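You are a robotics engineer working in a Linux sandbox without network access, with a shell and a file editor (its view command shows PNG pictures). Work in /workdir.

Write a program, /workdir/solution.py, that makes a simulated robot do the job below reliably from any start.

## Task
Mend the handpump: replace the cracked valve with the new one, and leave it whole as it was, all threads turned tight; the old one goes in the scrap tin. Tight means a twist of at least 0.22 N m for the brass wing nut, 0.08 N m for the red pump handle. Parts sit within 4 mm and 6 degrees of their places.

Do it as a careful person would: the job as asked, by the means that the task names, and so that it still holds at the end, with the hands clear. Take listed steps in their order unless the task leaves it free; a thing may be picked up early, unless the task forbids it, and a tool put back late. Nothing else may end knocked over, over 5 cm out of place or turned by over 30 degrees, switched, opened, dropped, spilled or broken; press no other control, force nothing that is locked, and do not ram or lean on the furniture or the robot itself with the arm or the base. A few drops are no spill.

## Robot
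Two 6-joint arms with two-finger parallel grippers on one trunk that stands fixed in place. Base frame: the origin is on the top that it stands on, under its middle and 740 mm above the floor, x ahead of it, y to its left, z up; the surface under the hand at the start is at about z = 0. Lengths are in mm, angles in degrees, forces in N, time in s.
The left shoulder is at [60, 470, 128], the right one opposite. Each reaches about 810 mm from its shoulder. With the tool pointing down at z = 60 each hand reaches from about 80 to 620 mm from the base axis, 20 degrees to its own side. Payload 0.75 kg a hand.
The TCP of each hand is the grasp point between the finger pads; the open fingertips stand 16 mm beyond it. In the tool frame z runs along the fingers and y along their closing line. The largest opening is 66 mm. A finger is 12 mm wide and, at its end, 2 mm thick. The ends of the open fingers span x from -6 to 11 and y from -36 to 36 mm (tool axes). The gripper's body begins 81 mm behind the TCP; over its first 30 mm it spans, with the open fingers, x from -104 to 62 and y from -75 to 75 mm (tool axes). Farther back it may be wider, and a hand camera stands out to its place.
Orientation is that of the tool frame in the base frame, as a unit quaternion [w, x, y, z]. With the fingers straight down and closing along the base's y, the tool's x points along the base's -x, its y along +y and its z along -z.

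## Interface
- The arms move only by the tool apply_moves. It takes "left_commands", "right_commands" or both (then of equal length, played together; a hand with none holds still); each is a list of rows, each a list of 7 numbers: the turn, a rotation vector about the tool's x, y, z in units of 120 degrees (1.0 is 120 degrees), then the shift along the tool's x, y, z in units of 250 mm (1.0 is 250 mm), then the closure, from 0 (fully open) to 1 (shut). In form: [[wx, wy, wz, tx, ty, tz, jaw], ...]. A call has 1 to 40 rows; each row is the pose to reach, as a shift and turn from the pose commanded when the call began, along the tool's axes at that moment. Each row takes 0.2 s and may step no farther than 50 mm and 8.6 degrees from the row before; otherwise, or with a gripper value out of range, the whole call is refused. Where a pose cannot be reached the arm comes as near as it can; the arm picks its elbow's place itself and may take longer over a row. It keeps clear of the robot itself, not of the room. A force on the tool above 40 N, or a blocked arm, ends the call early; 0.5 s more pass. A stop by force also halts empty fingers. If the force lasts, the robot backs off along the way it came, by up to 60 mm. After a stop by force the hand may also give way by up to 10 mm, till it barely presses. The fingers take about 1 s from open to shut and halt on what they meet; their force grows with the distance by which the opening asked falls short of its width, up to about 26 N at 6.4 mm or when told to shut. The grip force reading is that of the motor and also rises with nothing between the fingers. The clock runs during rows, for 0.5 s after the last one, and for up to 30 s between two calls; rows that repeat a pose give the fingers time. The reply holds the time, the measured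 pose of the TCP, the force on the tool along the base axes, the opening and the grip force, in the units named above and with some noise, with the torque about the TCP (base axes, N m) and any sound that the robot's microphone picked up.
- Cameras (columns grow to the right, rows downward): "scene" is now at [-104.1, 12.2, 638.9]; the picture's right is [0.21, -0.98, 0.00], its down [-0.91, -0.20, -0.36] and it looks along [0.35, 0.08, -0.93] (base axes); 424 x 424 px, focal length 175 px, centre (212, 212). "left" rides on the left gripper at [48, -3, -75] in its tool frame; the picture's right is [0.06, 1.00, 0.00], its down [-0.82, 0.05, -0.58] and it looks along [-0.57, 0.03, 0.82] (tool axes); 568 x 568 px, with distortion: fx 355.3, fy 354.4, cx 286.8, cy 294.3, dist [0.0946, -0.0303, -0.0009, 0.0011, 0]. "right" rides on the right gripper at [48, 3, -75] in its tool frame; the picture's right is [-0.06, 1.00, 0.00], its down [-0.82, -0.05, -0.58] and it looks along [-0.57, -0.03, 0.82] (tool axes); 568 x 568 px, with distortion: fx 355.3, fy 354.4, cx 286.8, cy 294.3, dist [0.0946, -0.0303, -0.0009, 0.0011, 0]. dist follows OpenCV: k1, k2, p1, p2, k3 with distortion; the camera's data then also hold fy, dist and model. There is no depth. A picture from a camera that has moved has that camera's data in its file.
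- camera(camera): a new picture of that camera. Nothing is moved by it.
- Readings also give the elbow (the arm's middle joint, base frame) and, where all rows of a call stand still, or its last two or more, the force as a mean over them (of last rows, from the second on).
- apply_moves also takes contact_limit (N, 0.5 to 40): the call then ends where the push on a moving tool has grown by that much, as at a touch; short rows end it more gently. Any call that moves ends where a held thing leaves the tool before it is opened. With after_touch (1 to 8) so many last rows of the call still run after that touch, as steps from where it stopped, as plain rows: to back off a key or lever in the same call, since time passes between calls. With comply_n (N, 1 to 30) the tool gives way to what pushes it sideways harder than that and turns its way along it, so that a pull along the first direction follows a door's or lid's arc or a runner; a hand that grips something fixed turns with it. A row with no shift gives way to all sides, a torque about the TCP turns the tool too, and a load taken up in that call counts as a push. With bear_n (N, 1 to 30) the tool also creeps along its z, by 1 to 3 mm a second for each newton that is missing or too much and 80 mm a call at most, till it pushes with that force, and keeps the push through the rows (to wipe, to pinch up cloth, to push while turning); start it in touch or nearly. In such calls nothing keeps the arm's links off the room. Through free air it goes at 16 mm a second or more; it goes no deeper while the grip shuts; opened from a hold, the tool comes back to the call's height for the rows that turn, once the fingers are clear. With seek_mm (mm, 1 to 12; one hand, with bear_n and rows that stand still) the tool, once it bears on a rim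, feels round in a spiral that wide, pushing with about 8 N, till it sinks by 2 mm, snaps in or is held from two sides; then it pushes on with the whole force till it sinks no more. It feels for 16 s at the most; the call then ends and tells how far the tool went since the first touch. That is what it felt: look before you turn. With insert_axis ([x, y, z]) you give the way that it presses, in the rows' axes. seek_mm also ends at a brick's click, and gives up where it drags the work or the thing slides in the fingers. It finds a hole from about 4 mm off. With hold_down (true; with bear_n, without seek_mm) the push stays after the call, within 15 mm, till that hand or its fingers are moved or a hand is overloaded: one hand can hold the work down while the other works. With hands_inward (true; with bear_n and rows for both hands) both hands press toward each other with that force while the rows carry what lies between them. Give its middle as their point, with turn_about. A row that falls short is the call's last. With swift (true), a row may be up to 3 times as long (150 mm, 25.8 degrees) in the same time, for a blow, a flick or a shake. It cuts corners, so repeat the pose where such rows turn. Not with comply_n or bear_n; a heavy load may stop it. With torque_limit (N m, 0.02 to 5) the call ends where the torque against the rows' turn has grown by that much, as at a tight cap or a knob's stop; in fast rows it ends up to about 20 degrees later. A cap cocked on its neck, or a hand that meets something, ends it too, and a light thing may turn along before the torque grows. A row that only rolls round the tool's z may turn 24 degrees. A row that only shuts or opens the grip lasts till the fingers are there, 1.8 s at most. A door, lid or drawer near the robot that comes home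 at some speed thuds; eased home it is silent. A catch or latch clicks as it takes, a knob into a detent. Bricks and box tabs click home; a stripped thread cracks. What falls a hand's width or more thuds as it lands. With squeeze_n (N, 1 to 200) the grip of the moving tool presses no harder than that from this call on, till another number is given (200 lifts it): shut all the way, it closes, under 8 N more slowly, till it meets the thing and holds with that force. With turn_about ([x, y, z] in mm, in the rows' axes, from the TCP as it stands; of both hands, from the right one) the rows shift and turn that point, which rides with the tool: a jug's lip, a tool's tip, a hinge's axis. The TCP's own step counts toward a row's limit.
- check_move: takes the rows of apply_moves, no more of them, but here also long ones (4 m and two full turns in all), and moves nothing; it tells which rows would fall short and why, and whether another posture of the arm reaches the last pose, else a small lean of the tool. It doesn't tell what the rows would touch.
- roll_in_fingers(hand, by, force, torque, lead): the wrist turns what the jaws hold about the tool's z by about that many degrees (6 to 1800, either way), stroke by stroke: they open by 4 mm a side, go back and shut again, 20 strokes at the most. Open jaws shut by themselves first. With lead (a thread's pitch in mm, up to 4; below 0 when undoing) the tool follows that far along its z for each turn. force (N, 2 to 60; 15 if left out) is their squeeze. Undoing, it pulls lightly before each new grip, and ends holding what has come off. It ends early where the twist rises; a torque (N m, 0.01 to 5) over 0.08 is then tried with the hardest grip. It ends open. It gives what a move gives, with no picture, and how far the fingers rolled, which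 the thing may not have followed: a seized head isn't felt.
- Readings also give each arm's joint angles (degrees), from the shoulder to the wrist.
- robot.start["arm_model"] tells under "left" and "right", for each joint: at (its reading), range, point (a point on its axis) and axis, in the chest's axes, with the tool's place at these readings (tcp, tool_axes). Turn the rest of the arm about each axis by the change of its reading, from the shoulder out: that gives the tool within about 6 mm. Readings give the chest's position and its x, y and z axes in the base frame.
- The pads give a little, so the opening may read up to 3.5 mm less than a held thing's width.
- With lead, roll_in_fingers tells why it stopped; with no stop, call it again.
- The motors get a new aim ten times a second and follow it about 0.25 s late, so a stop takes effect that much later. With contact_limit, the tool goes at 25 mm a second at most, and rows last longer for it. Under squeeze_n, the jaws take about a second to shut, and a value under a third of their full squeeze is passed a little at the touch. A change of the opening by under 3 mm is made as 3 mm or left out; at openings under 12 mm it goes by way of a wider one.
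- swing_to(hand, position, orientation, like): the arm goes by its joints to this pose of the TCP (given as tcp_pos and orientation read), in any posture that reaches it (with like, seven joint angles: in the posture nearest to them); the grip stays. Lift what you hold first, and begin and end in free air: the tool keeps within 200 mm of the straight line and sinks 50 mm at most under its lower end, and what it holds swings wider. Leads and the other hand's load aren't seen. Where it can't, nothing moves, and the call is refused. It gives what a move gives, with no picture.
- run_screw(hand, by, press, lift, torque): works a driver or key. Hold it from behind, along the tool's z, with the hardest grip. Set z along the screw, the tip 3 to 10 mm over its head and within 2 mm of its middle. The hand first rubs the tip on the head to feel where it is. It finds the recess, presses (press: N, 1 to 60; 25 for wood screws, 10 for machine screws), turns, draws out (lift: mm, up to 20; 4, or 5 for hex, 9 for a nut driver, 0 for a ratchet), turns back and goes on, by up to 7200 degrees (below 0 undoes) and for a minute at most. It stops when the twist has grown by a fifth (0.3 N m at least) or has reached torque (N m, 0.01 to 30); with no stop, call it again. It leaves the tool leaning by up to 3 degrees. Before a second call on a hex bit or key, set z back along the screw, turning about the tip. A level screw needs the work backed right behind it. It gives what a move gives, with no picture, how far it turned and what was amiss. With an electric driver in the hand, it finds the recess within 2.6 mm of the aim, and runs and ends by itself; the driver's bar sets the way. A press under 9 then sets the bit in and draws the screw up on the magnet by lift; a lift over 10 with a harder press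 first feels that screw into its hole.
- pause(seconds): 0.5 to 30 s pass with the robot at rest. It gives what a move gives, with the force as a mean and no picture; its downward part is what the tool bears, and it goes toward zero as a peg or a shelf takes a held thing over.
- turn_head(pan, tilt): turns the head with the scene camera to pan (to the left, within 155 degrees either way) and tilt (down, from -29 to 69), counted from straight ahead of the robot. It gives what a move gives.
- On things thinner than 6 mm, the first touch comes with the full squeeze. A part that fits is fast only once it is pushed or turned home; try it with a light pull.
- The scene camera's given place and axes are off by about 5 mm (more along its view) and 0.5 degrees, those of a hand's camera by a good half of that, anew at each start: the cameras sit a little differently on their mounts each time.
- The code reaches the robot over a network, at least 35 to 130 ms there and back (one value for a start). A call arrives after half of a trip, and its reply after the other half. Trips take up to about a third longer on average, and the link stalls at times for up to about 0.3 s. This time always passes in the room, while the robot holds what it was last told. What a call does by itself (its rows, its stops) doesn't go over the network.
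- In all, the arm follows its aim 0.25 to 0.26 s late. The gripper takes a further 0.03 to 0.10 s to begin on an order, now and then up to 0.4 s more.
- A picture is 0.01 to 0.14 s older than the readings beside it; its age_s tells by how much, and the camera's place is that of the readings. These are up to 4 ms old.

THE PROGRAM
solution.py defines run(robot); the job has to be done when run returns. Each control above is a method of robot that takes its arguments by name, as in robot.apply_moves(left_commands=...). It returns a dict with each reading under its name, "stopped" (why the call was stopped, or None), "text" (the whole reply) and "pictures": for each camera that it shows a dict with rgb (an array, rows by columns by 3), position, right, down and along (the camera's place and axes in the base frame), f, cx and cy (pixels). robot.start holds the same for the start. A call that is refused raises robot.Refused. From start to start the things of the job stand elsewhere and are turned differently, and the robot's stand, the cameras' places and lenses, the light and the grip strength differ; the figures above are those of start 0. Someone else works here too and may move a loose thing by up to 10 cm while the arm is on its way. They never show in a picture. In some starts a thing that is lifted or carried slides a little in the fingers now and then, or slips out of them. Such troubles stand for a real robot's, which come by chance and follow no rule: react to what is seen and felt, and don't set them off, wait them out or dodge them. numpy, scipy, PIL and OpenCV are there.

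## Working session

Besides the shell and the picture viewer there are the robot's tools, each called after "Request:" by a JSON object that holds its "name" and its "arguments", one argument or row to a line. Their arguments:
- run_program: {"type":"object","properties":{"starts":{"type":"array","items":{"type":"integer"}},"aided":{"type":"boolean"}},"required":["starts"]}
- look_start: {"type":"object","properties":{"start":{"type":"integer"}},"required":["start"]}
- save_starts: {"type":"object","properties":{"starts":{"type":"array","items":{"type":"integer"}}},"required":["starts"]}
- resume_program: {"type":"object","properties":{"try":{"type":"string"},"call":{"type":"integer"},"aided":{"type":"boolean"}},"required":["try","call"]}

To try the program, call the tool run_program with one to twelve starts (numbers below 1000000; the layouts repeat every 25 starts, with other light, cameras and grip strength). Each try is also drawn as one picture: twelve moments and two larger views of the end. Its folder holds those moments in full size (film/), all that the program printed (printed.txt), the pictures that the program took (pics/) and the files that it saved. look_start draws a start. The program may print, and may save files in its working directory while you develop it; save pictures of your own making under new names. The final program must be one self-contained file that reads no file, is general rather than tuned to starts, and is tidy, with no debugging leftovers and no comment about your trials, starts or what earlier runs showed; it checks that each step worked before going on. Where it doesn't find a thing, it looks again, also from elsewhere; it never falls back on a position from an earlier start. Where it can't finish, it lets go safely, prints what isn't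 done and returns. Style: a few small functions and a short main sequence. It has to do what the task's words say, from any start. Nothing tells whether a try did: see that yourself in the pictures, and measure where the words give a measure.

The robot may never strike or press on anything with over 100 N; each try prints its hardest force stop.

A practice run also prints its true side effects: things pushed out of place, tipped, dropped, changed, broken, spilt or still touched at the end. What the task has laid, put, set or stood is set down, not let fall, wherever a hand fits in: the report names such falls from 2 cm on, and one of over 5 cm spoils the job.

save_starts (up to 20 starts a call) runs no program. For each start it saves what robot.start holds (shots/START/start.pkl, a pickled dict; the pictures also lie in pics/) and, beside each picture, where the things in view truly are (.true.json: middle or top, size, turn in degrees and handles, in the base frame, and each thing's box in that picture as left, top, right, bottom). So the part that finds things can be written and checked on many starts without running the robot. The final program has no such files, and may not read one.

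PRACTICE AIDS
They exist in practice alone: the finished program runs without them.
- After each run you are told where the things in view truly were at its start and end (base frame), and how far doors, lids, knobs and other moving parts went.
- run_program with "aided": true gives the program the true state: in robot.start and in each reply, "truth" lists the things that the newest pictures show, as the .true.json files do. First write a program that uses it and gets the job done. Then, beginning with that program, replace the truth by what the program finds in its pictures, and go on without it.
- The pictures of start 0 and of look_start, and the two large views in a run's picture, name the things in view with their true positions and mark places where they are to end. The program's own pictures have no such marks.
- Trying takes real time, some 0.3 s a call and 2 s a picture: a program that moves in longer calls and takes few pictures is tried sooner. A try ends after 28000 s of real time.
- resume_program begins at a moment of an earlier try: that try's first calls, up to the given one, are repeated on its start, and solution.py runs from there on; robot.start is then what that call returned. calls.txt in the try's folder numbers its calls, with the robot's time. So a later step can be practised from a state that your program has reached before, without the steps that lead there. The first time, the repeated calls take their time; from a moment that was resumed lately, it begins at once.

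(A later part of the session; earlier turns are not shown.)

```bash
cd /workdir && cat src/h_nuts.py src/i_job.py src/z_dev.py x5.py
```

```text
# ---------------------------------------------------------------- the wing nuts

SIDES = {"left": (2, 95), "right": (-80, 7)}  # between which each hand can turn the nut on its side
TIGHT = .48  # N m as read, which includes the wrist's own friction


def back(T, by):
    return T @ pose(p=-Z * by)


def stand_off(arm, nut):
    """A pose in the middle of the hand's range from which it sees the nut and is clear of the handle."""
    return back(tool(nut.pose[:3, 3] + Z * 22, np.mean(SIDES[arm.name]), 48), 22)


def see_nut(arm, nut):
    seen = see(arm, nut, doubt=(.5, .5, 15, 1, 1, 3))
    nut.pose[:2, 3] = nut.seat[:2, 3]
    return seen


def grip_nut(arm, nut, way):
    """Grip a nut on its stud so that it can be turned as far as may be (way 1 undoes it); gives that angle."""
    first, last = SIDES[arm.name][::way]
    for _ in range(6):
        expected = yaw(nut.pose)
        side = first + way * max((way * (expected - first) + 12) % 90 - 12, 0)
        arm.move(back(arm.here(), 10), back(nut_hold(nut.pose, side)[0], 10), deg=8)
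        if see_nut(arm, nut) and abs(wrap(yaw(nut.pose) - expected)) < 6:
            hold, width, _ = nut_hold(nut.pose, side)
            if close_on(arm, nut, hold, width, back(hold, 10)):
                return last - side
    raise Trouble(f"the {nut.name} could not be gripped")


def turn_nut(arm, angle, step, press=0, **options):
    start, stud = arm.here(), arm.load.seat[:3, 3]
    angles = np.linspace(0, angle, int(abs(angle) / step) + 2)[1:]
    return arm.follow([shift(turn(start, a, stud), Z * (PITCH * a / 360 - press)) for a in angles], **options)


def comes_off(arm):
    """Pull lightly on the gripped nut."""
    start = arm.here()
    for up in (8, 16):
        arm.move(shift(start, Z * up), mm=4)
        note("pull", up, arm.here()[2, 3] - start[2, 3], S(arm), tru("nut", start[:3, 3]))  # dev
        if arm.here()[2, 3] - start[2, 3] < (up - 5) / 2:
            arm.move(shift(start, -Z), mm=4)
            return False
    return True


def on_stud(arm, nut):
    """Go and see whether a nut that should be on its stud is there; if not, find it."""
    if arm.load or not nut.over_seat():
        return False
    arm.grip(nut.opening)
    arm.travel(back(stand_off(arm, nut), 20))
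    if see_nut(arm, nut):
        return True
    find(arm, nut)
    return False


def unscrew(arm, nut):
    """Undo a nut; the hand ends holding it."""
    for _ in range(50):
        turn_nut(arm, grip_nut(arm, nut, 1), 8)
        note("turned", S(arm))  # dev
        if nut.pose[2, 3] > STUD_TOP - 4 and comes_off(arm):
            return arm.move(back(turn(arm.here(), -45, nut.seat[:3, 3]), 20), mm=8)
        let_go(arm)
    raise Trouble(f"the {nut.name} does not come off")


def start_nut(arm, bench, nut):
    """Set a nut on its stud and turn it till the thread holds it."""
    first, last = SIDES[arm.name]
    take(arm, bench, nut)
    goal = shift(facing(arm, [nut.seat[:2, 3]], [last - 3])[0], Z * (STUD_TOP + 3))
    bring(arm, shift(turn(goal, -45, goal[:3, 3]), Z * 10 + 15 * heading(np.mean(SIDES[arm.name]))))
    arm.move(shift(goal, Z * 5) @ inv(arm.held), mm=8)
    for _ in range(5):
        line_up(arm, goal, arm)
        stands = lower(arm, 8)
        note("on stud", P(stands), tru("nut", stands[:3, 3]))  # dev
        if stands[2, 3] < STUD_TOP - 1:
            turn_nut(arm, first - last + 3, 4, press=4)
            if not comes_off(arm):
                return let_go(arm)
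        arm.move(shift(arm.here(), Z * 5), shift(goal, Z * 5) @ inv(arm.held), mm=8)
    raise Trouble(f"the {nut.name} does not take the thread")


def comes_tight(arm, angle):
    """Turn the gripped nut down by angle, and from where it resists in small steps; tells whether it is tight."""
    end = yaw(arm.here()) + angle
    if turn_nut(arm, angle, 4, torque_limit=.15):
        start = arm.here()
        for more in np.arange(0, wrap(end - yaw(start)) - 6, -2):
            arm.follow([turn(start, more, arm.load.seat[:3, 3])])
            note("  tighten", more, yaw(arm.here()) - yaw(start), S(arm), tru("nut", start[:3, 3]))  # dev
            if arm.get("torque")[2] > TIGHT:
                arm.move(arm.here())
                return True
    note("turned", S(arm))  # dev
    return False


def tighten(arm, nut):
    for _ in range(50):
        tight = comes_tight(arm, grip_nut(arm, nut, -1))
        let_go(arm)
        if tight:
            arm.move(back(arm.here(), 10), stand_off(arm, nut))
            if see_nut(arm, nut) and nut.pose[2, 3] < PLATE_TOP + 1.5:
                return
    raise Trouble(f"the {nut.name} does not come tight")


# ---------------------------------------------------------------- the job

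# Where things are put aside, and the sides that the wrist may lean toward there.
NUT_PLACES = {"left": ([(-150, 170), (-130, 150), (-130, 130), (-110, 110), (-90, 190), (-70, 230), (-70, 150)], range(-20, 61, 10)),
              "right": ([(300, -250), (320, -150), (330, -470)], (-70, -90))}
PISTON_PLACES = [(270, -380), (330, -320)], (-65,)
BARREL_PLACES = [(45, -150), (60, -170), (100, -160)], (0, 10, 20, 40)
BETWEEN_HANDS = [(195, -158), (215, -130)], (135, 145)
NEAR_LEFT_HAND = [(-10, 165), (10, 150), (-10, 200), (20, 210)], (70, 85, 100)


def remove_nut(arm, bench):
    nut = bench.nuts[arm.name]
    if on_stud(arm, nut):
        unscrew(arm, nut)
    put_aside(arm, bench, nut, *NUT_PLACES[arm.name])


def fit_nut(arm, bench):
    nut = bench.nuts[arm.name]
    if not on_stud(arm, nut):
        start_nut(arm, bench, nut)
    tighten(arm, nut)


def scrap(arm, bench):
    """Set the cracked valve down in the tin."""
    valve, tin = bench.old, bench.tin
    valve.holds = knob_holds(42)
    take(arm, bench, valve)
    for _ in range(4):
        expected = tin.pose[:3, 3]
        place = best_place(arm, bench, [(*expected[:2], 4)], range(-90, 41, 10))
        bring(arm, shift(place, Z * 70))
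        if not see(arm, tin, [(arm.here() @ arm.held, VALVE)]):
            find(arm, tin)
        elif np.linalg.norm(tin.pose[:3, 3] - expected) < 15:
            return set_down(arm, place)
    raise Trouble("the scrap tin does not stay in its place")


def fit_valve(arm, bench):
    take(arm, bench, bench.new)
    if tilt(arm.held) < 145:  # too slanted a hold for the seat
        put_aside(arm, bench, bench.new, *NEAR_LEFT_HAND)
        take(arm, bench, bench.new)
    seat = facing(arm, [VALVE_SEAT[:3, 3]], [0])[0]
    bring(arm, shift(seat, Z * 25))
    insert(arm, seat, COLLAR_TOP, arm)
    leave_seated(arm, arm)


def fit_barrel(arm, bench, eye):
    take(arm, bench, bench.barrel)
    bring(arm, shift(BARREL_SEAT, Z * 20))
    eye.travel(eye.view(Z * 45, -60, 25, 230))
    insert(arm, BARREL_SEAT, COLLAR_TOP, eye)
    leave_seated(arm, eye)
    rest(eye)


def fit_piston(arm, bench, eye):
    """Lower the piston into the barrel. The plate rides on its head till it lies on the barrel, over the studs."""
    take(arm, bench, bench.piston)
    hover = facing(arm, [Z * (STUD_TOP + 12)], [-65])[0]
    bring(arm, hover)
    eye.travel(eye.view(Z * 165, 70, 15, 250))
    piston, held = arm.load, arm.held
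    arm.load, arm.held = bench.plate, held @ upright(Z * HEAD, -yaw(hover))
    try:
        insert(arm, PLATE_SEAT, STUD_TOP + 3, eye)
    finally:
        arm.load, arm.held = piston, held
    for _ in range(2):
        lower(arm, (arm.here() @ held)[2, 3] - PISTON_SEAT[2, 3])
    leave_seated(arm, eye)
    rest(eye)


def square_handle(arm, bench):
    """The handle swivels freely: fingers that shut on it turn it back over the studs."""
    piston, (hold, width, _) = bench.piston, handle_hold(90)
    arm.rise()
    arm.grip(piston.opening)
    for _ in range(4):
        arm.travel(shift(PISTON_SEAT @ hold, Z * 30))
        if see(arm, piston) and abs(wrap(yaw(piston.pose), 180)) < 2.5:
            return
        piston.pose = PISTON_SEAT
        if close_on(arm, piston, PISTON_SEAT @ hold, width, shift(PISTON_SEAT @ hold, Z * 15)):
            let_go(arm)
    raise Trouble("the handle does not stay straight")


def plan(left, right, bench):
    """The steps of the job: what each is called, its arm, its function and that function's other arguments."""
    for arm in (left, right):
        yield f"take off the {arm.name} wing nut", arm, remove_nut, ()
    yield "turn the handle straight", left, square_handle, ()
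    yield "lift out the piston and the plate", right, put_aside, (bench.piston, *PISTON_PLACES)
    yield "lift off the barrel", left, put_aside, (bench.barrel, *BARREL_PLACES)
    yield "take out the cracked valve", left, put_aside, (bench.old, *BETWEEN_HANDS)
    yield "put the cracked valve in the tin", right, scrap, ()
    yield "fit the new valve", left, fit_valve, ()
    yield "fit the barrel", left, fit_barrel, (right,)
    yield "fit the piston and the plate", right, fit_piston, (left,)
    yield "turn the handle straight", left, square_handle, ()
    for arm in (left, right):
        yield f"screw the {arm.name} wing nut on tight", arm, fit_nut, ()
    yield "leave the handle straight", left, square_handle, ()


def persist(arm, bench, step, arguments):
    """Do a step; after a trouble, take it up again from how things stand."""
    for tries_left in range(3, -1, -1):
        try:
            return step(arm, bench, *arguments)
        except Trouble as trouble:
            note("TROUBLE", trouble, S(arm))  # dev
            if isinstance(trouble, Slipped):
                part = arm.load
                let_go(arm)
                part.pose[2, 3] = min(part.pose[2, 3], part.seat[2, 3] + 7 * ("nut" in part.name)) if part.over_seat() else 0
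            elif arm.load and "nut" in arm.load.name and (arm.here() @ arm.held)[2, 3] < STUD_TOP - 1 < (arm.here() @ arm.held)[2, 3] + 15:
                let_go(arm)
            if not tries_left:
                raise


def run(robot):
    left, right = Arm(robot, "left"), Arm(robot, "right")
    bench = survey(left, right)
    steps = list(plan(left, right, bench))
    for i, (name, arm, step, arguments) in enumerate(steps):
        checkpoint(str(i), left, right, bench)  # dev
        persist(arm, bench, step, arguments)
        if i + 1 == len(steps) or steps[i + 1][1] is not arm:
            rest(arm)
# ---------------------------------------------------------------- dev harness
import pickle,time,traceback
np.set_printoptions(precision=2,suppress=True,linewidth=200)
LOG=[None];NOW={'t':0,'n':0,'truth':[],'pic':0}
def note(*a):
    if LOG[0] is None: LOG[0]=open('log.txt','w')
    print('%6.1f c%d'%(NOW['t'],NOW['n']),*[('%.2f'%x if isinstance(x,float) else x) for x in a],file=LOG[0],flush=True)
def tru(name,near=None):
    name=name.split()[-1];c=[t for t in NOW['truth'] if name in t['name']]
    if not c: return None
    pos=lambda t:np.array(t.get('centre') or t['top'])-[130,80,0]
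    t=min(c,key=lambda t:np.linalg.norm(pos(t)[:2]-np.array(near)[:2])) if near is not None else c[0]
    return 'TRUE[%s %s yaw %s tilt %s z %s]'%(name,pos(t).astype(int).tolist(),t.get('yaw'),t.get('tilt'),t.get('foot_top_z'))
def P(T): return '(%s yaw %.1f tilt %.1f)'%(T[:3,3].round(1),yaw(T),tilt(T))
def H(T):
    z=-T[:3,2];return 'p%s side %.0f lean %.0f'%(T[:3,3].round(1),np.degrees(np.arctan2(z[1],z[0])),np.degrees(np.arccos(z[2])))
def S(A):
    T=A.here();z=-T[:3,2]
    return 'p%s side %.0f lean %.0f F%s M%s w%s/%s'%(T[:3,3].round(1),np.degrees(np.arctan2(z[1],z[0])),np.degrees(np.arccos(z[2])),A.get('force'),A.get('torque'),A.get('grip_width'),A.get('gripper_force'))
class Proxy:
    def __init__(s,robot): s.r=robot;s.start=robot.start;s.Refused=robot.Refused
    def __getattr__(s,name):
        def call(**k):
            r=getattr(s.r,name)(**k);NOW['n']+=1;NOW['t']=r.get('t',NOW['t']);NOW['truth']=r.get('truth') or NOW['truth']
            for key in r:
                if 'sound' in key or 'heard' in key: note('SOUND',key,r[key])
            if name=='camera': NOW['data']=r['pictures'][k['camera']]
            return r
        return call
_picture=Arm.picture
def picture(s):
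    p=_picture(s);NOW['pic']+=1
    d=dict(data=NOW['data'],place=p.place,tool=s.here(),width=s.get('grip_width'),gains=s.gains,truth=NOW['truth'],q=s.joints(),name=s.name)
    pickle.dump(d,open('p%03d.pkl'%NOW['pic'],'wb'));note('PIC',NOW['pic'],s.name);return p
Arm.picture=picture
_follow=Arm.follow;PATHS=[]
def follow(s,path,*a,**k):
    r=_follow(s,path,*a,**k);PATHS.append((s.name,NOW['n'],s.get('grip_width'),np.array(path),s.here(),s.joints(),s.get('force'),s.solve(s.command,s.joints()),s.way.copy(),s.weight(s.joints()),r));return r
Arm.follow=follow
def _module():
    import sys,types
    if __name__!='prog':
        m=types.ModuleType('prog');m.__dict__.update(globals());sys.modules['prog']=m
        for c in(Arm,Part,Bench,Solid,Picture): c.__module__='prog'
Arm.__getstate__=lambda a:{k:v for k,v in a.__dict__.items() if k!='robot'}
Picture.__getstate__=lambda a:{**a.__dict__,'smooth':None,'masks':{'wood':a.masks['wood']}}
def checkpoint(tag,*state):
    note('CHECKPOINT',tag);_module()
    try: pickle.dump(PATHS,open("paths.pk","wb"));pickle.dump(state,open('ck_%s.pk'%tag,'wb'))
    except Exception: note(traceback.format_exc())
def restore(robot,run,start,tag):
    _module();out=pickle.load(open('/workdir/runs/%03d_start%d/ck_%s.pk'%(run,start,tag),'rb'))
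    left,right,old=out;bench=Bench(inv(left.origin()));bench.pictures=old.pictures
    for p,q in zip(bench.parts,old.parts):
        p.pose=q.pose
        for a in(left,right):
            a.robot=robot;a.__dict__.pop('reply',None)
            if a.load is q: a.load=p
    Arm.reply=robot.start if robot else pickle.load(open('/workdir/shots/0/start.pkl','rb'))
    return left,right,bench
_run=run
def run(robot):
    t0=time.time()
    try: _run(Proxy(robot))
    except Exception: note(traceback.format_exc());print(traceback.format_exc().strip().split('\n')[-1][:150])
    pickle.dump(PATHS,open('paths.pk','wb'));note('END real',time.time()-t0);print('t',NOW['t'])
import os
START=int(os.getcwd().split('start')[1].split('_')[0]) if 'start' in os.getcwd() else 0
RESUME={5:(28,'11',11,17)}
_first=run
def run(robot):
    if not robot.start.get('t'): return _first(robot)
    r,tag,first,last=RESUME[START];left,right,bench=restore(robot,r,START,tag);NOW['t']=robot.start['t']
    steps=list(plan(left,right,bench))
    for i,(name,arm,step,arguments) in enumerate(steps):
        if not first<=i<=last: continue
        checkpoint(str(i),left,right,bench);persist(arm,bench,step,arguments)
        if i+1==len(steps) or steps[i+1][1] is not arm: rest(arm)
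```

```bash
cd /workdir; cat build.py ed.py lg ev.py dry.py pl.py dv.py
```

```text
import sys,glob
final='final' in sys.argv
files=sorted(glob.glob('/workdir/src/[a-y]_*.py'))
text=''.join(open(f).read() for f in files)
if final: text='\n'.join(l for l in text.split('\n') if not l.endswith('# dev')).rstrip()+'\n'
else:
    for x in sys.argv[1:]: text+='\n'+open('/workdir/'+x).read()
    text+='\n'+open('/workdir/src/z_dev.py').read()
open('/workdir/solution.py','w').write(text)
if not final: open('/workdir/prog.py','w').write(text)
compile(text,'solution.py','exec');print(len(text.split('\n')),'lines')
def sub(f,a,b,n=1):
    f='/workdir/src/'+[x for x in __import__('os').listdir('/workdir/src') if x.startswith(f)][0]
    s=open(f).read();assert s.count(a)>=1,(f,a);assert n==0 or s.count(a)==1,('many',a);open(f,'w').write(s.replace(a,b))
#!/bin/bash
# lg run start pattern [cut] [from-checkpoint] [to-checkpoint]
awk -v a="CHECKPOINT $5\$" -v b="CHECKPOINT $6\$" -v all="$5" 'all==""||$0~a{f=1} $0~b{exit} f' runs/$(printf %03d $1)_start$2/log.txt | grep -E "$3|Error" | grep -v '^ *raise\|^  File' | sed -E 's/TRUE\[/T[/; s/ +/ /g; s/\[ /[/g; s/ tilt / t/g; s/^ //; s/; the commanded pose is now the measured one//; s/ wing nut/ nut/; s/stopped in row//; s/\(the readings are from after th[a-z]*//; s/ M\[[^]]*\]( w[0-9.]+\/0\.[0-9])/\1/' | cut -c1-${4:-190}
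# events of a run: failed sightings, troubles, sounds
import sys,re,glob
for f in sorted(glob.glob('/workdir/runs/%03d_start*/log.txt'%int(sys.argv[1])),key=lambda f:int(re.search(r'start(\d+)',f)[1])):
    if sys.argv[2:] and re.search(r'start(\d+)',f)[1] not in sys.argv[2:]: continue
    print('==',f.split('/')[-2]);ck=None;last=None;n=0
    for l in open(f):
        if 'CHECKPOINT' in l: ck=l.split()[-1]
        m=re.search(r' see (.*?) ([\d.]+) \[',l)
        if (m and float(m[2])<=.5) or re.search('TROUBLE|SOUND|Error|relay|found',l):
            l=re.sub(r' +',' ',l).replace('TRUE[','T[').replace(' wing nut',' nut').strip()
            if m: l=re.sub(r'\[[^]]*\] ','',l,count=1)
            l=re.sub(r' M\[.*?\]','',l)
            key=re.sub(r'[-\d. ]+','',l)
            if key!=last and n<14: print(' ck',ck,l[:150]);n+=1
            last=key
# kinematic dry run of prog.run over layouts: python3 dry.py starts... 
import sys,inspect,collections
from pl import *
import prog
S0=dict(s=0,bench=None,want=0,worst={},move={})
def quat(R):
    v=np.radians(rotvec(R));a=np.linalg.norm(v);return [np.cos(a/2),*(v/a*np.sin(a/2))]
def where():
    n=[f.function for f in inspect.stack(0)][::-1];n=[x for x in n if x not in('<module>','run','send','follow','move','where','audit','main','settle','<genexpr>','<lambda>','call')];return '/'.join(n[-3:])
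def audit(arm,G,q):
    T=inv(arm.origin())@G;s=S0['s'];Pn,r,n0=body(arm.name,T,arm.get('grip_width'),q);b=S0['bench'];d={}
    own=Pn[:n0];extra=apply(T@arm.held,np.vstack([x.dots for x in arm.load.shape])[::5]) if arm.load else np.zeros((0,3))
    if arm.load and arm.load.name=='piston': extra=np.vstack([extra,apply(T@arm.held@upright(Z*24,-25),PLATE[0].dots)])
    A=np.vstack([Pn,extra]);R=np.r_[r,np.zeros(len(extra))]
    d['leaf']=(sbox(apply(LEAF[s],A),[0,-210,0],[40,210,303])-R).min()
    for k in('mast','ring'): d[k]=(OB[k](A)-R).min()
    d['bases']=min(scyl(np.vstack([own,extra]),-70,y,90,0,90).min() for y in(390,-550))
    free=arm.load is not None and np.hypot(*((T@arm.held)[:2,3]-(arm.load.seat if arm.load.seat is not None else HOME)[:2,3]))>3
    B=A if free else Pn;RB=R if free else r
    if not(S0.get('nutwork')): d['studs']=(OB['studs'](B)-RB).min()
    d['base']=(OB['base'](B)-RB).min()
    for p in (b.parts if b else []):
        if p is arm.load or (p.name=='piston' and any(a.load is b.plate for a in S0['arms'])) or p is S0.get('target') or p.pose is None or any(a.load is p for a in S0['arms']): continue
        Q=apply(inv(p.pose),B);near=np.linalg.norm(Q[:,:2],axis=1)<160
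        if near.any(): d[p.name]=min(((Q[near]@so.planes[:,:3].T+so.planes[:,3]).max(1)-RB[near]).min() for so in p.shape)
    for a in S0['arms']:
        if a is not arm:
            o,ro,_=body(a.name,a.here(),66,a.joints());from scipy.spatial import cKDTree
            dd,i=cKDTree(o[::3]).query(Pn[::3]);d['other']=(dd-ro[::3][i]-r[::3]).min()
    d['limit']=np.minimum(q-LIM[:,0],LIM[:,1]-q).min()*3+5
    k=min(d,key=d.get);tag=arm.name[0]+' '+where()+' '+(arm.load.name if arm.load else S0['target'].name if S0.get('target') else '')
    if d[k]<S0['worst'].get((tag,k),(LIMIT,))[0]: S0['worst'][tag,k]=(d[k],s,T[:3,3].round().astype(int).tolist(),np.round(q).astype(int).tolist() if k=='limit' else '')
def send(arm,poses,**o):
    q=arm.joints();n=arm.name+'_';Arm.reply=dict(Arm.reply)
    for i,G in enumerate(poses):
        g=gap(arm.command,G);assert np.linalg.norm(g[:3])<8.6 and np.linalg.norm(g[3:])<50
        arm.command=G;q=arm.solve(G,q);S0['rows']+=1
        if np.abs(gap(G,arm.chain(q)[2])).max()>1: print('unreachable',S0['s'],where(),(G[:3,3]-O).round())
        if np.linalg.norm(g)>1.5: audit(arm,G,q)
    arm.reply[n+'tcp_pos']=G[:3,3];arm.reply[n+'orientation']=quat(G[:3,:3]);arm.reply[n+'joint angles']=np.insert(q,2,0)
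    arm.reply[n+'grip_width']=S0['want'] if arm.jaw==1 and not arm.load else arm.get('grip_width') if arm.jaw==1 else 66*(1-arm.jaw)
Arm.send=send;Arm.may_go=Arm.reaches;Arm.SOFT=np.zeros(6)
def fol(arm,path,**o):
    q=arm.joints();poses=[arm.command]
    for T in path:
        q=arm.aim(T,q);q[0]=min(q[0],arm.WAIST+1);poses+=between(poses[-1],arm.chain(q)[2],45,8.5)
    send(arm,poses[1:])
Arm.follow=fol;Arm.settle=lambda *a,**k:None
class Pic:
    def has(s,c,T,p):
        p=apply(T,p)+Z*2;return 1.*((OB['ring'](p)>0)&(OB['base'](p)>0)&(OB['mast'](p)>0)&(sbox(apply(LEAF[S0['s']],p),[0,-210,-9],[300,210,303])>0))
Arm.picture=lambda a:Pic();Arm.learn=lambda *a,**k:True
def patch(name,f): setattr(prog,name,f)
_init=Arm.__init__
def init(a,*x): _init(a,*x);a.pump=pose(p=O);S0['arms'].append(a)
Arm.__init__=init
_b=Bench.__init__
def binit(b,*x): _b(b,*x);S0['bench']=b
Bench.__init__=binit
patch('find_pump',lambda a:a.look([160,60,130]-O,50,10,380))
def spot(p,part):
    L=LAY[S0['s']]
    if part.name=='new valve' and part.pose is part.seat: return upright([*S0['move'].get('valve',L['valve'][0]),0]-O)
    if part.pose is not None: return part.pose
    t=L['tin'] or LAY[0]['tin'];return upright([*t[0],0]-O,t[1])
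patch('spot_on_top',spot)
patch('locate',lambda p,part,T,*a,**k:T.copy())
patch('comes_off',lambda arm:(arm.here()@arm.held)[2,3]>154.5)
_c=prog.close_on
def close_on(arm,part,hold,width,*a):
    S0['want']=width;r=_c(arm,part,hold,width,*a)
    if part.name=='piston': arm.held=min((inv(handle_hold(s)[0]) for s in(90,-90)),key=lambda h:np.linalg.norm(gap(h,arm.held)))
    return r
patch('close_on',close_on)
def wrapf(name,key,val):
    f=getattr(prog,name,None)
    def call(*a,**k):
        old=S0.get(key);S0[key]=val(a)
        try: return f(*a,**k)
        finally: S0[key]=old
    if f: patch(name,call)
wrapf('take','target',lambda a:a[2]);wrapf('set_down','target',lambda a:a[0].load);wrapf('square_handle','target',lambda a:a[1].piston)
for n in('remove_nut','fit_nut'): wrapf(n,'nutwork',lambda a:1);wrapf(n,'target',lambda a:a[1].nuts[a[0].name])
def lower(arm,most):
    T=arm.here()@arm.held;s=arm.load.seat;floor=(154.4 if 'nut' in arm.load.name else s[2,3]) if np.hypot(*(T[:2,3]-s[:2,3]))<5 else 0
    arm.move(shift(arm.here(),Z*(floor-T[2,3])));return arm.here()@arm.held
patch('lower',lower);patch('checkpoint',lambda *a:None)
def comes_tight(arm,angle):
    turn_nut(arm,angle,8);return (arm.here()@arm.held)[2,3]<147.1
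patch('comes_tight',comes_tight)
LIMIT=12
if 'V' in prog.os.environ: patch('note',lambda *a:print(S0['s'],*a[:4]) if a[0] in('take','place') and 'valve' in a[1] else None)
if __name__=='__main__':
    for s in map(int,sys.argv[1:]):
        S0.update(s=s,bench=None,arms=[],rows=0,back=0);prog.START=s if 'K' in prog.os.environ else 0
        try: prog._run(Rb);print(s,'rows',S0['rows'])
        except Trouble as t: print(s,'TROUBLE',t,[f.name for f in traceback.extract_tb(t.__traceback__)][-4:],[S(a) for a in S0['arms']])
    for (tag,k),v in S0['worst'].items(): print(tag,'|',k,'%.0f'%v[0],'s%d'%v[1],*v[2:])
# offline planner on the new code, pump frame
from prog import *
import prog,pickle
prog.LOG[0]=open('/dev/null','w')
LAY={k:v for k,v in pickle.load(open('/workdir/v/layouts.pkl','rb')).items() if k<25}
O=np.array([130,80,0.])
class Rb: start=pickle.load(open('/workdir/shots/0/start.pkl','rb'))
ARM={n:Arm(Rb,n) for n in('left','right')}
for a in ARM.values(): a.pump=pose(p=O)
LIM=np.array([[-66,76],[-104,70],[2,178],[-175,175],[-105,126],[-175,175.]])
def boxpts(lo,hi,st=7):
    g=np.stack(np.meshgrid(*[np.linspace(a,b,max(2,int((b-a)/st)+2)) for a,b in zip(lo,hi)]),-1).reshape(-1,3)
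    return g[((g==lo)|(g==hi)).any(1)]
_H={}
def handpts(w):
    w=round(w)
    if w not in _H:
        F=[]
        for z in np.arange(16,-75,-3.):
            hx=np.interp(z,[-75,-50,-6,16],[30,30,13,5]);cx=np.interp(z,[-50,16],[0,3.5]);inner=w/2+(16-z)*.04;outer=w/2+np.interp(z,[-75,-52,16],[29,29,2])
            F+=[[cx+a*hx,s*y,z] for a in(-1,-.5,0,.5,1) for s in(-1,1) for y in(inner,outer)]
        _H[w]=np.vstack([F,boxpts([-22,-75,-105],[22,75,-74]),boxpts([35,-20,-100],[62,20,-73]),boxpts([-104,-35,-150],[-40,35,-93],12),boxpts([-40,-35,-240],[40,35,-105],12)])
    return _H[w]
def sbox(P,lo,hi):
    d=np.maximum(np.array(lo)-P,P-hi);return np.linalg.norm(np.maximum(d,0),axis=1)+np.minimum(d.max(1),0)
def scyl(P,x,y,r,z0,z1):
    d=np.c_[np.hypot(P[:,0]-x,P[:,1]-y)-r,np.maximum(z0-P[:,2],P[:,2]-z1)];return np.linalg.norm(np.maximum(d,0),axis=1)+np.minimum(d.max(1),0)
LEAF={s:inv(pose(rot(Z*(L['leaf'][1]+90)),[*L['leaf'][0],0]-O)@pose(rot(Y*29),[-96.5,0,0])) for s,L in LAY.items()}
TIN={s:inv(upright([*L['tin'][0],0]-O,L['tin'][1])) for s,L in LAY.items() if L['tin']}
OB=dict(table=lambda P:P[:,2]+20*(P[:,2]>0),base=lambda P:np.minimum(sbox(P,[-44,-84,0],[44,84,11]),scyl(P,0,0,39,0,40.5)),
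 studs=lambda P:np.minimum(scyl(P,0,-60,4,0,157),scyl(P,0,60,4,0,157)),barrel=lambda P:np.minimum(scyl(P,0,0,29,0,135),sbox(P,[-78,-11,85],[-20,11,121])),
 plate=lambda P:sbox(P,[-29,-75,135],[29,75,147]),rod=lambda P:scyl(P,0,0,5,135,215),handle=lambda P:sbox(P,[-9,-36,213],[9,36,228]),
 mast=lambda P:np.minimum(scyl(P,-130,-80,52,0,45),scyl(P,-130,-80,32,0,700)),ring=lambda P:scyl(P,150,-240,26,0,36))
TOP=('handle','rod','plate');BARE=TOP+('barrel',)
def ik(name,T,q0=None):
    A=ARM[name];G=A.origin()@T;w=G[:3,3]-200*G[:3,2];best=None
    q1=np.degrees(np.arctan2(A.point[0][1]-w[1],w[0]-60))
    for q4,q5 in ((0,90),(50,50),(-50,50)) if q0 is None else [(0,0)]:
        q=A.solve(G,np.array([q1,0,100,q4,q5,0.]) if q0 is None else q0)
        if q0 is None: q[3:]=(q[3:]+180)%360-180
        e=np.abs(gap(G,A.chain(q)[2])).max();m=np.minimum(q-LIM[:,0],LIM[:,1]-q).min()
        if e<.5 and (best is None or (m>0)+(q[4]>0)*.5>best[0]): best=((m>0)+(q[4]>0)*.5,q,m)
        if best and best[0]==1.5: break
    return best[1:] if best else (None,-99)
def body(name,T,w,q):
    Pn=apply(T,handpts(w));n0=len(Pn);r=np.zeros(n0)
    if q is not None:
        pt=ARM[name].chain(q)[1]-O;t=np.linspace(0,1,15)[:,None]
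        Pn=np.vstack([Pn]+[pt[i]+(pt[i+1]-pt[i])*t for i in(1,2,3)]);r=np.r_[r,np.full(45,35)]
    return Pn,r,n0
def check(name,T,w,skip=(),starts=range(25),q0=None,extra={}):
    q,m=ik(name,T,q0);Pn,r,n0=body(name,T,w,q)
    d={k:(f(Pn)-r).min() for k,f in {**OB,**extra}.items() if k not in skip}
    d['bases']=min(scyl(Pn[:n0],-70,y,100,0,90).min() for y in(390,-550))
    lf=[(sbox(apply(LEAF[s],Pn),[0,-210,0],[40,210,303])-r).min() for s in starts];d['leaf%d'%list(starts)[np.argmin(lf)]]=min(lf)
    low=Pn[:n0][Pn[:n0,2]<70]
    if len(low) and 'tin' not in skip: d['tin']=min([sbox(apply(TIN[s],low),[-60,-60,0],[60,60,30]).min() for s in starts if s in TIN] or [99])
    return q,m,d
def show(tag,name,T,w,n=3,**k):
    q,m,d=check(name,T,w,**k)
    print(tag,name[0],None if q is None else np.round(q).astype(int).tolist(),'m%.0f'%m,' '.join('%s %.0f'%kv for kv in sorted(d.items(),key=lambda kv:kv[1])[:n]))
    return q
# offline helpers
from prog import *
import prog,pickle,glob,os
prog.LOG[0]=open('/dev/null','w')
def load(f):
    d=pickle.load(open(f,'rb'));p=Picture(d['data'],d['place'],[(d['tool'],fingers(d['width']))],d['gains']);p.rgb=d['data']['rgb'];p.d=d;p.tag=f.split('/')[-2][4:]+' '+f[-7:-4];return p
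def pic(run,start,n): return load('/workdir/runs/%03d_start%d/p%03d.pkl'%(run,start,n))
def draw(p,items=(),k=1.,flip=True,crop=None,text=None):
    im=cv2.resize(p.rgb[:,:,::-1],None,fx=k,fy=k,interpolation=cv2.INTER_CUBIC if k>1 else cv2.INTER_AREA)
    for n,(T,shape) in enumerate(items):
        Q,_,_=p.outline(T,shape,[it for j,it in enumerate(items) if j!=n],step=5/k)
        for u in p.pixels(T,Q): cv2.circle(im,tuple((((u+.5)*k-.5)*16).astype(int)),12,[(255,0,255),(255,255,0),(0,255,255)][n%3],-1,cv2.LINE_AA,4)
    if crop is not None:
        c,h=crop;c=(np.array(c)*k).astype(int);h=int(round(h*k));im=cv2.copyMakeBorder(im,h,h,h,h,0);c=c.clip(0,len(im)-2*h);im=im[c[1]:c[1]+2*h,c[0]:c[0]+2*h]
    im=np.ascontiguousarray(im[::-1,::-1] if flip else im);cv2.putText(im,p.tag if text is None else text,(4,16),0,.5,(0,255,255),1);return im
def zoom(p,point,mm,items=(),size=320,text=None):
    d=np.linalg.norm(p.place[:3,3]-point);k=size/(mm*355/d);return draw(p,items,k,crop=(p.pixels(HOME,[point])[0],size/2/k),text=text)
def grid(ims,cols,out='/workdir/v/a.png'):
    ims=list(ims);h=max(i.shape[0] for i in ims);w=max(i.shape[1] for i in ims)
    ims=[cv2.copyMakeBorder(i,0,h-i.shape[0],0,w-i.shape[1],0) for i in ims]
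    while len(ims)%cols: ims.append(ims[0]*0)
    cv2.imwrite(out,np.vstack([np.hstack(ims[i:i+cols]) for i in range(0,len(ims),cols)]))
def seen(run,start,call,what):
    import re
    L=open('/workdir/runs/%03d_start%d/log.txt'%(run,start)).read().split('\n')
    i=[k for k,l in enumerate(L) if ' see ' in l and what in l and int(l.split()[1][1:])>=call][0]
    n=int([l for l in L[:i] if ' PIC ' in l][-1].split()[3]);m=re.search(r'\(\[(.*?)\] yaw (\S+)',L[i])
    return pic(run,start,n),upright([float(v) for v in m.group(1).split()],float(m.group(2)))
if __name__=='__main__':
    import sys
    a=sys.argv[1:];k=float(a[0]);cols=int(a[1]);run=int(a[2]);ims=[]
    for x in a[3:]:
        if ':' in x: s,x=x.split(':')
        lo,_,hi=x.partition('-');ims+=[draw(pic(run,int(s),n),k=k) for n in range(int(lo),int(hi or lo)+1)]
    grid(ims,cols)
```

```bash
cd /workdir && for s in 0 2 3 5 9 10 13 21; do echo "== $s: $(grep CHECKPOINT runs/030_start$s/log.txt | awk '{printf "%s:%s(%d) ",$4,$2,$1}')"; tail -3 runs/030_start$s/log.txt | head -1 | cut -c1-150; done; cat t_z.py; ls runs/030_start0 | grep -v '^p[0-9]' | tr '\n' ' '
```

```text
== 0: 0:c63(78) 1:c298(436) 2:c609(867) 3:c626(886) 4:c657(925) 5:c683(955) 6:c717(1001) 7:c747(1046) 8:c777(1081) 9:c864(1174) 
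<run_path>.Trouble: the piston is not in its seat
== 2: 0:c63(73) 1:c271(385) 2:c570(763) 3:c587(781) 4:c622(820) 5:c651(848) 6:c686(893) 7:c715(935) 8:c791(1016) 9:c909(1122) 10:c1084(1271) 11:c1097(1283) 12:c1446(1832) 
<run_path>.Trouble: the right hand has no way there
== 3: 0:c61(72) 1:c270(371) 
<run_path>.Trouble: the right hand has no way there
== 5: 0:c61(75) 
<run_path>.Trouble: the left wing nut was not found
== 9: 0:c60(75) 1:c261(385) 2:c569(790) 3:c585(808) 4:c615(845) 5:c642(874) 6:c671(916) 7:c703(962) 
<run_path>.Trouble: the left hand has no way there
== 10: 0:c62(78) 1:c284(420) 2:c577(817) 3:c591(833) 4:c622(871) 5:c650(902) 6:c680(946) 7:c710(991) 8:c767(1047) 
<run_path>.Trouble: the left hand has no way there
== 13: 0:c65(78) 1:c288(408) 2:c598(820) 3:c615(838) 4:c646(876) 5:c677(908) 6:c707(950) 7:c737(993) 8:c793(1061) 9:c842(1120) 
<run_path>.Trouble: the piston was not found
== 21: 0:c62(75) 1:c277(394) 2:c593(806) 3:c608(822) 4:c641(861) 5:c669(889) 6:c700(933) 7:c732(976) 8:c774(1018) 9:c867(1110) 
<run_path>.Trouble: the piston was not found
from dv import *
import re,sys
for s in (0,2,9,10,13,21):
    L=open(f'runs/030_start{s}/log.txt').read().split('\n');ck=None;cum={};res={'left':[],'right':[]}
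    for l in L:
        if 'CHECKPOINT' in l: ck=l.split()[-1]
        if ' PIC ' in l: n=int(l.split()[3])
        m=re.search(r'see (left|right) wing nut \S+ \[.*?\] \(\[(.*?)\] yaw (\S+).*TRUE\[nut \[0, -?60, \d+\] yaw (\S+)',l)
        if m and ck in('0','1'):
            a=m[1];y=float(m[4]);c=cum.get(a,-90);c+=(y-c+60)%360-60;cum[a]=c;z=147+1.25*(c+90)/360
            if z>149.3: continue
            p=pic(30,s,n);T=upright([float(v) for v in m[2].split()],float(m[3]))
            Pl,sh,_=p.fit(PLATE_SEAT,PLATE,(1,1,1,2,2,1),[(T,NUT),(HOME,BASE[2:]+placed(PISTON_SEAT,PISTON[1:2]))])
            N,sh2,_=p.fit(T,NUT,(.5,.5,5,2,2,2),[(HOME,SHELL)])
            res[a].append((T[2,3]-z,(inv(Pl)@N)[2,3]+135-z,sh))
    for a in res:
        r=np.array(res[a]);print(s,a,'direct',r[:,0].round(1),'\n        rel   ',r[:,1].round(1),'share %.2f'%r[:,2].mean())
calls.txt ck_0.pk ck_1.pk ck_2.pk ck_3.pk ck_4.pk ck_5.pk ck_6.pk ck_7.pk ck_8.pk ck_9.pk film film.png log.txt paths.pk pics printed.txt solution.py 
```

```bash
cd /workdir && ./lg 30 2 "see|grip |turned|tighten|STOP|TROUBLE|pull|on stud" 170 11 12 | tail -42
```

```text
1759.9 c1374 TROUBLE the left nut slipped from the left hand p[-0.6 61.6 169. ] side 72 lean 48 F[-10.0, 3.1, -2.4] M[-0.17, 0.48, -0.51] w30.4/8.3
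1766.5 c1380 see left nut 0.79 [0.07 -0.05 54.41 0.21 -0.43 -2.02] ([-1.9 58.1 143.4] yaw -133.3 t0.1) T[nut [0, 60, 157] yaw 47.0 t0 z [145.0, 168.0]]
1768.0 c1382 see left nut 0.80 [0.04 -0.01 -0.47 0.21 -0.24 1.65] ([-0.3 60. 145.1] yaw -133.8 t0.0) T[nut [0, 60, 157] yaw 47.0 t0 z [145.0, 168.0]]
1772.0 c1386 grip left nut 16.80 [-0.2 -0.07 -0.31 -0.47 1.07 -0.48] p[3.2 63.6 165.4] side 47 lean 48 F[0.7, 2.4, 3.8] M[0.07, -0.02, -0.06] w16.8/33.0
1777.4 c1387 turned p[6. 60.2 164.9] side 2 lean 48 F[-3.1, 1.7, -2.0] M[-0.04, -0.01, 0.1] w16.4/32.2
1781.9 c1390 see left nut 0.80 [0.03 0.05 11.82 1.48 0.1 0.67] ([-0.2 60. 145.3] yaw -166.8 t0.1) T[nut [0, 60, 156] yaw 14.0 t0 z [145.0, 168.0]]
1783.0 c1392 see left nut 0.81 [0.01 0.01 -1. 0.55 0.19 -0.04] ([-0.5 59.7 145.2] yaw -167.8 t0.0) T[nut [0, 60, 156] yaw 14.0 t0 z [145.0, 168.0]]
1786.5 c1395 grip left nut 38.80 [-0.15 -0.24 0.17 -0.3 0.96 -1.06] p[-0.8 63.9 168.5] side 95 lean 48 F[0.2, 4.1, 5.7] M[0.06, 0.13, -0.05] w38.4/32.8
1787.8 c1396 STOP  3 (left hand): the torque grew by the amount asked p[-0.3 63.7 168.8] side 89 lean 48 F[0.1, 6.2, 3.3] M[0.03, 0.19, -0.24] w38.4/32.7 T[nut [0, 60, 15
1788.5 c1397 tighten 0.00 -0.51 p[-0.4 63.6 168.7] side 88 lean 48 F[-0.7, 10.5, 2.0] M[0.12, 0.21, 0.11] w38.4/32.9 T[nut [0, 60, 156] yaw 8.0 t0 z [145.0, 168.0]]
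1789.3 c1398 tighten -2.00 -2.17 p[-0.1 63.5 168.6] side 87 lean 48 F[-1.0, 6.8, 1.4] M[0.04, -0.12, 0.22] w38.4/32.9 T[nut [0, 60, 156] yaw 7.0 t0 z [145.0, 168.0]]
1790.0 c1399 tighten -4.00 -4.12 p[0.1 63.3 168.6] side 84 lean 48 F[-2.0, 5.6, 1.6] M[0.08, -0.11, 0.24] w38.4/32.6 T[nut [0, 60, 156] yaw 6.0 t0 z [145.0, 168.0]]
1790.8 c1400 tighten -6.00 -5.93 p[0.3 63.1 168.5] side 82 lean 49 F[-1.3, 4.8, -1.4] M[0.06, -0.07, 0.25] w38.2/32.7 T[nut [0, 60, 156] yaw 5.0 t0 z [145.0, 168.0]]
1791.5 c1401 tighten -8.00 -8.45 p[-0.1 62.3 168.4] side 80 lean 48 F[-0.7, -0.3, -0.6] M[-0.03, 0.08, -0.18] w37.6/29.8 T[nut [0, 60, 156] yaw 4.0 t0 z [145.0, 168.0]]
1792.3 c1402 tighten -10.00 -10.06 p[-0.3 62.1 168.5] side 79 lean 48 F[-0.1, -1.3, -1.9] M[-0.04, -0.11, 0.08] w37.2/29.9 T[nut [0, 60, 156] yaw 4.0 t0 z [145.0, 168.0]]
1793.1 c1403 tighten -12.00 -12.09 p[-0.3 62.2 168.4] side 77 lean 48 F[-0.4, -3.3, -2.1] M[-0.04, -0.09, 0.11] w37.0/27.7 T[nut [0, 60, 156] yaw 4.0 t0 z [145.0, 168.0]]
1793.8 c1404 tighten -14.00 -14.71 p[-0.4 61.9 168.4] side 74 lean 48 F[-1.1, -1.5, -1.7] M[-0.01, -0.13, 0.02] w36.4/26.9 T[nut [0, 60, 156] yaw 4.0 t0 z [145.0, 168.0]]
1795.1 c1405 tighten -16.00 -16.45 p[-0.3 62.3 168.3] side 72 lean 48 F[-1.1, -0.1, -2.0] M[0.02, -0.09, -0.06] w36.0/31.3 T[nut [0, 60, 156] yaw 4.0 t0 z [145.0, 168.0]]
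1796.0 c1406 tighten -18.00 -18.42 p[-0.2 62.4 168.3] side 70 lean 48 F[-0.9, -2.0, -2.3] M[-0.05, -0.15, -0.11] w35.6/29.4 T[nut [0, 60, 156] yaw 4.0 t0 z [145.0, 168.0]
1796.8 c1407 tighten -20.00 -20.61 p[-0.4 61.8 168.1] side 68 lean 49 F[-0.3, -3.0, -2.7] M[-0.04, -0.12, -0.11] w34.8/27.7 T[nut [0, 60, 156] yaw 5.0 t0 z [145.0, 168.0]
1798.0 c1408 TROUBLE the left nut slipped from the left hand p[-0.2 62. 168.1] side 66 lean 48 F[-0.3, 0.3, -3.1] M[-0.05, -0.03, -0.16] w32.8/28.3
1804.2 c1414 see left nut 0.87 [0.09 -0.03 23.44 0.16 -0.59 -0.97] ([-1.5 58.8 143.8] yaw -173.7 t0.1) T[nut [0, 60, 156] yaw 8.0 t0 z [145.0, 168.0]]
1806.3 c1416 see left nut 0.81 [0.03 -0. -1.8 0.26 0.31 1.19] ([-0.2 59.7 145. ] yaw -175.5 t0.0) T[nut [0, 60, 156] yaw 8.0 t0 z [145.0, 168.0]]
1811.3 c1422 grip left nut 38.80 [0. 0.13 -0.24 0.85 -0.24 1.07] p[-0.7 63.9 166.6] side 95 lean 48 F[3.2, -3.4, -0.6] M[0.06, -0.07, -0.1] w38.8/33.0
1812.6 c1423 STOP  3 (left hand): the torque grew by the amount asked p[-0.4 63.7 166.6] side 89 lean 48 F[0.2, 5.8, 2.6] M[0.0, 0.13, -0.27] w38.8/33.4 T[nut [0, 60, 156
1813.3 c1424 tighten 0.00 0.15 p[-0.4 63.7 166.5] side 89 lean 47 F[2.8, -3.3, -4.4] M[-0.1, 0.14, -0.02] w38.8/33.3 T[nut [0, 60, 156] yaw 2.0 t0 z [145.0, 168.0]]
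1814.1 c1425 tighten -2.00 -1.44 p[-0.3 63.7 166.4] side 87 lean 48 F[-0.5, -0.2, -2.2] M[-0.09, -0.23, 0.22] w38.8/33.4 T[nut [0, 60, 156] yaw 0.0 t0 z [145.0, 168.0]]
1814.8 c1426 tighten -4.00 -3.43 p[-0.1 63.8 166.5] side 85 lean 48 F[0.9, -3.9, -3.6] M[-0.02, -0.22, 0.25] w38.8/33.3 T[nut [0, 60, 156] yaw -2.0 t0 z [145.0, 168.0]]
1815.6 c1427 tighten -6.00 -5.32 p[0.3 63.7 166.6] side 83 lean 48 F[-0.1, -2.8, -3.7] M[0.02, -0.26, 0.25] w38.8/32.7 T[nut [0, 60, 156] yaw -4.0 t0 z [145.0, 168.0]]
1816.3 c1428 tighten -8.00 -7.52 p[0.5 63.6 166.6] side 81 lean 48 F[-0.8, -2.7, -5.0] M[0.01, -0.14, 0.24] w38.8/33.3 T[nut [0, 60, 156] yaw -6.0 t0 z [145.0, 168.0]]
1817.1 c1429 tighten -10.00 -9.61 p[0.3 63.6 166.5] side 79 lean 48 F[-0.5, -3.1, -4.2] M[-0.02, -0.18, 0.18] w38.8/33.4 T[nut [0, 60, 156] yaw -8.0 t0 z [145.0, 168.0]]
1818.1 c1430 tighten -12.00 -11.43 p[0.4 63.5 166.5] side 77 lean 48 F[0.7, -4.9, -5.8] M[0.04, 0.11, 0.21] w38.8/32.9 T[nut [0, 60, 156] yaw -10.0 t0 z [145.0, 168.0]]
1818.8 c1431 tighten -14.00 -13.41 p[0.5 63.5 166.5] side 75 lean 48 F[-1.2, -2.5, -3.4] M[-0.01, -0.21, 0.25] w38.8/32.7 T[nut [0, 60, 156] yaw -12.0 t0 z [145.0, 168.0]
1819.8 c1432 tighten -16.00 -15.65 p[0.9 63.6 166.4] side 73 lean 48 F[-1.8, -4.9, -4.5] M[-0.03, -0.24, 0.24] w38.8/32.7 T[nut [0, 60, 156] yaw -14.0 t0 z [145.0, 168.0]
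1820.6 c1433 tighten -18.00 -17.44 p[1.1 63.6 166.4] side 71 lean 48 F[-0.1, -5.1, -5.1] M[0.11, -0.01, 0.24] w38.8/33.3 T[nut [0, 60, 156] yaw -16.0 t0 z [145.0, 168.0]]
1821.3 c1434 tighten -20.00 -19.49 p[1.2 63.6 166.4] side 69 lean 48 F[-0.5, -5.7, -4.8] M[0.03, -0.01, 0.32] w38.8/33.5 T[nut [0, 60, 156] yaw -18.0 t0 z [145.0, 168.0]]
1822.1 c1435 tighten -22.00 -21.30 p[1.5 63.7 166.4] side 67 lean 48 F[-0.5, -6.8, -4.8] M[-0.03, -0.09, 0.31] w38.8/32.8 T[nut [0, 60, 156] yaw -20.0 t0 z [145.0, 168.0]
1822.8 c1436 tighten -24.00 -23.35 p[1.7 63.8 166.4] side 65 lean 48 F[-0.3, -9.0, -5.8] M[-0.03, -0.04, 0.32] w38.8/33.0 T[nut [0, 60, 156] yaw -21.0 t0 z [145.0, 168.0]
1823.6 c1437 tighten -26.00 -24.92 p[1.9 63.9 166.3] side 63 lean 48 F[-1.5, -8.6, -6.9] M[0.06, -0.04, 0.4] w38.8/32.9 T[nut [0, 60, 156] yaw -22.0 t0 z [145.0, 168.0]]
1824.3 c1438 tighten -28.00 -26.92 p[2. 64. 166.4] side 61 lean 48 F[-0.5, -7.8, -5.6] M[0.0, -0.09, 0.42] w38.8/32.9 T[nut [0, 60, 156] yaw -24.0 t0 z [145.0, 168.0]]
1825.1 c1439 tighten -30.00 -28.92 p[2.1 64. 166.5] side 59 lean 48 F[-0.3, -5.0, -6.0] M[-0.07, -0.08, 0.5] w38.8/32.2 T[nut [0, 60, 156] yaw -25.0 t0 z [145.0, 168.0]]
1827.9 c1443 see left nut 0.82 [-0.01 0.09 6.58 -0.11 0.51 -0.29] ([-0.2 60.1 144.6] yaw 155.7 t0.1) T[nut [0, 60, 156] yaw -25.0 t0 z [145.0, 168.0]]
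```

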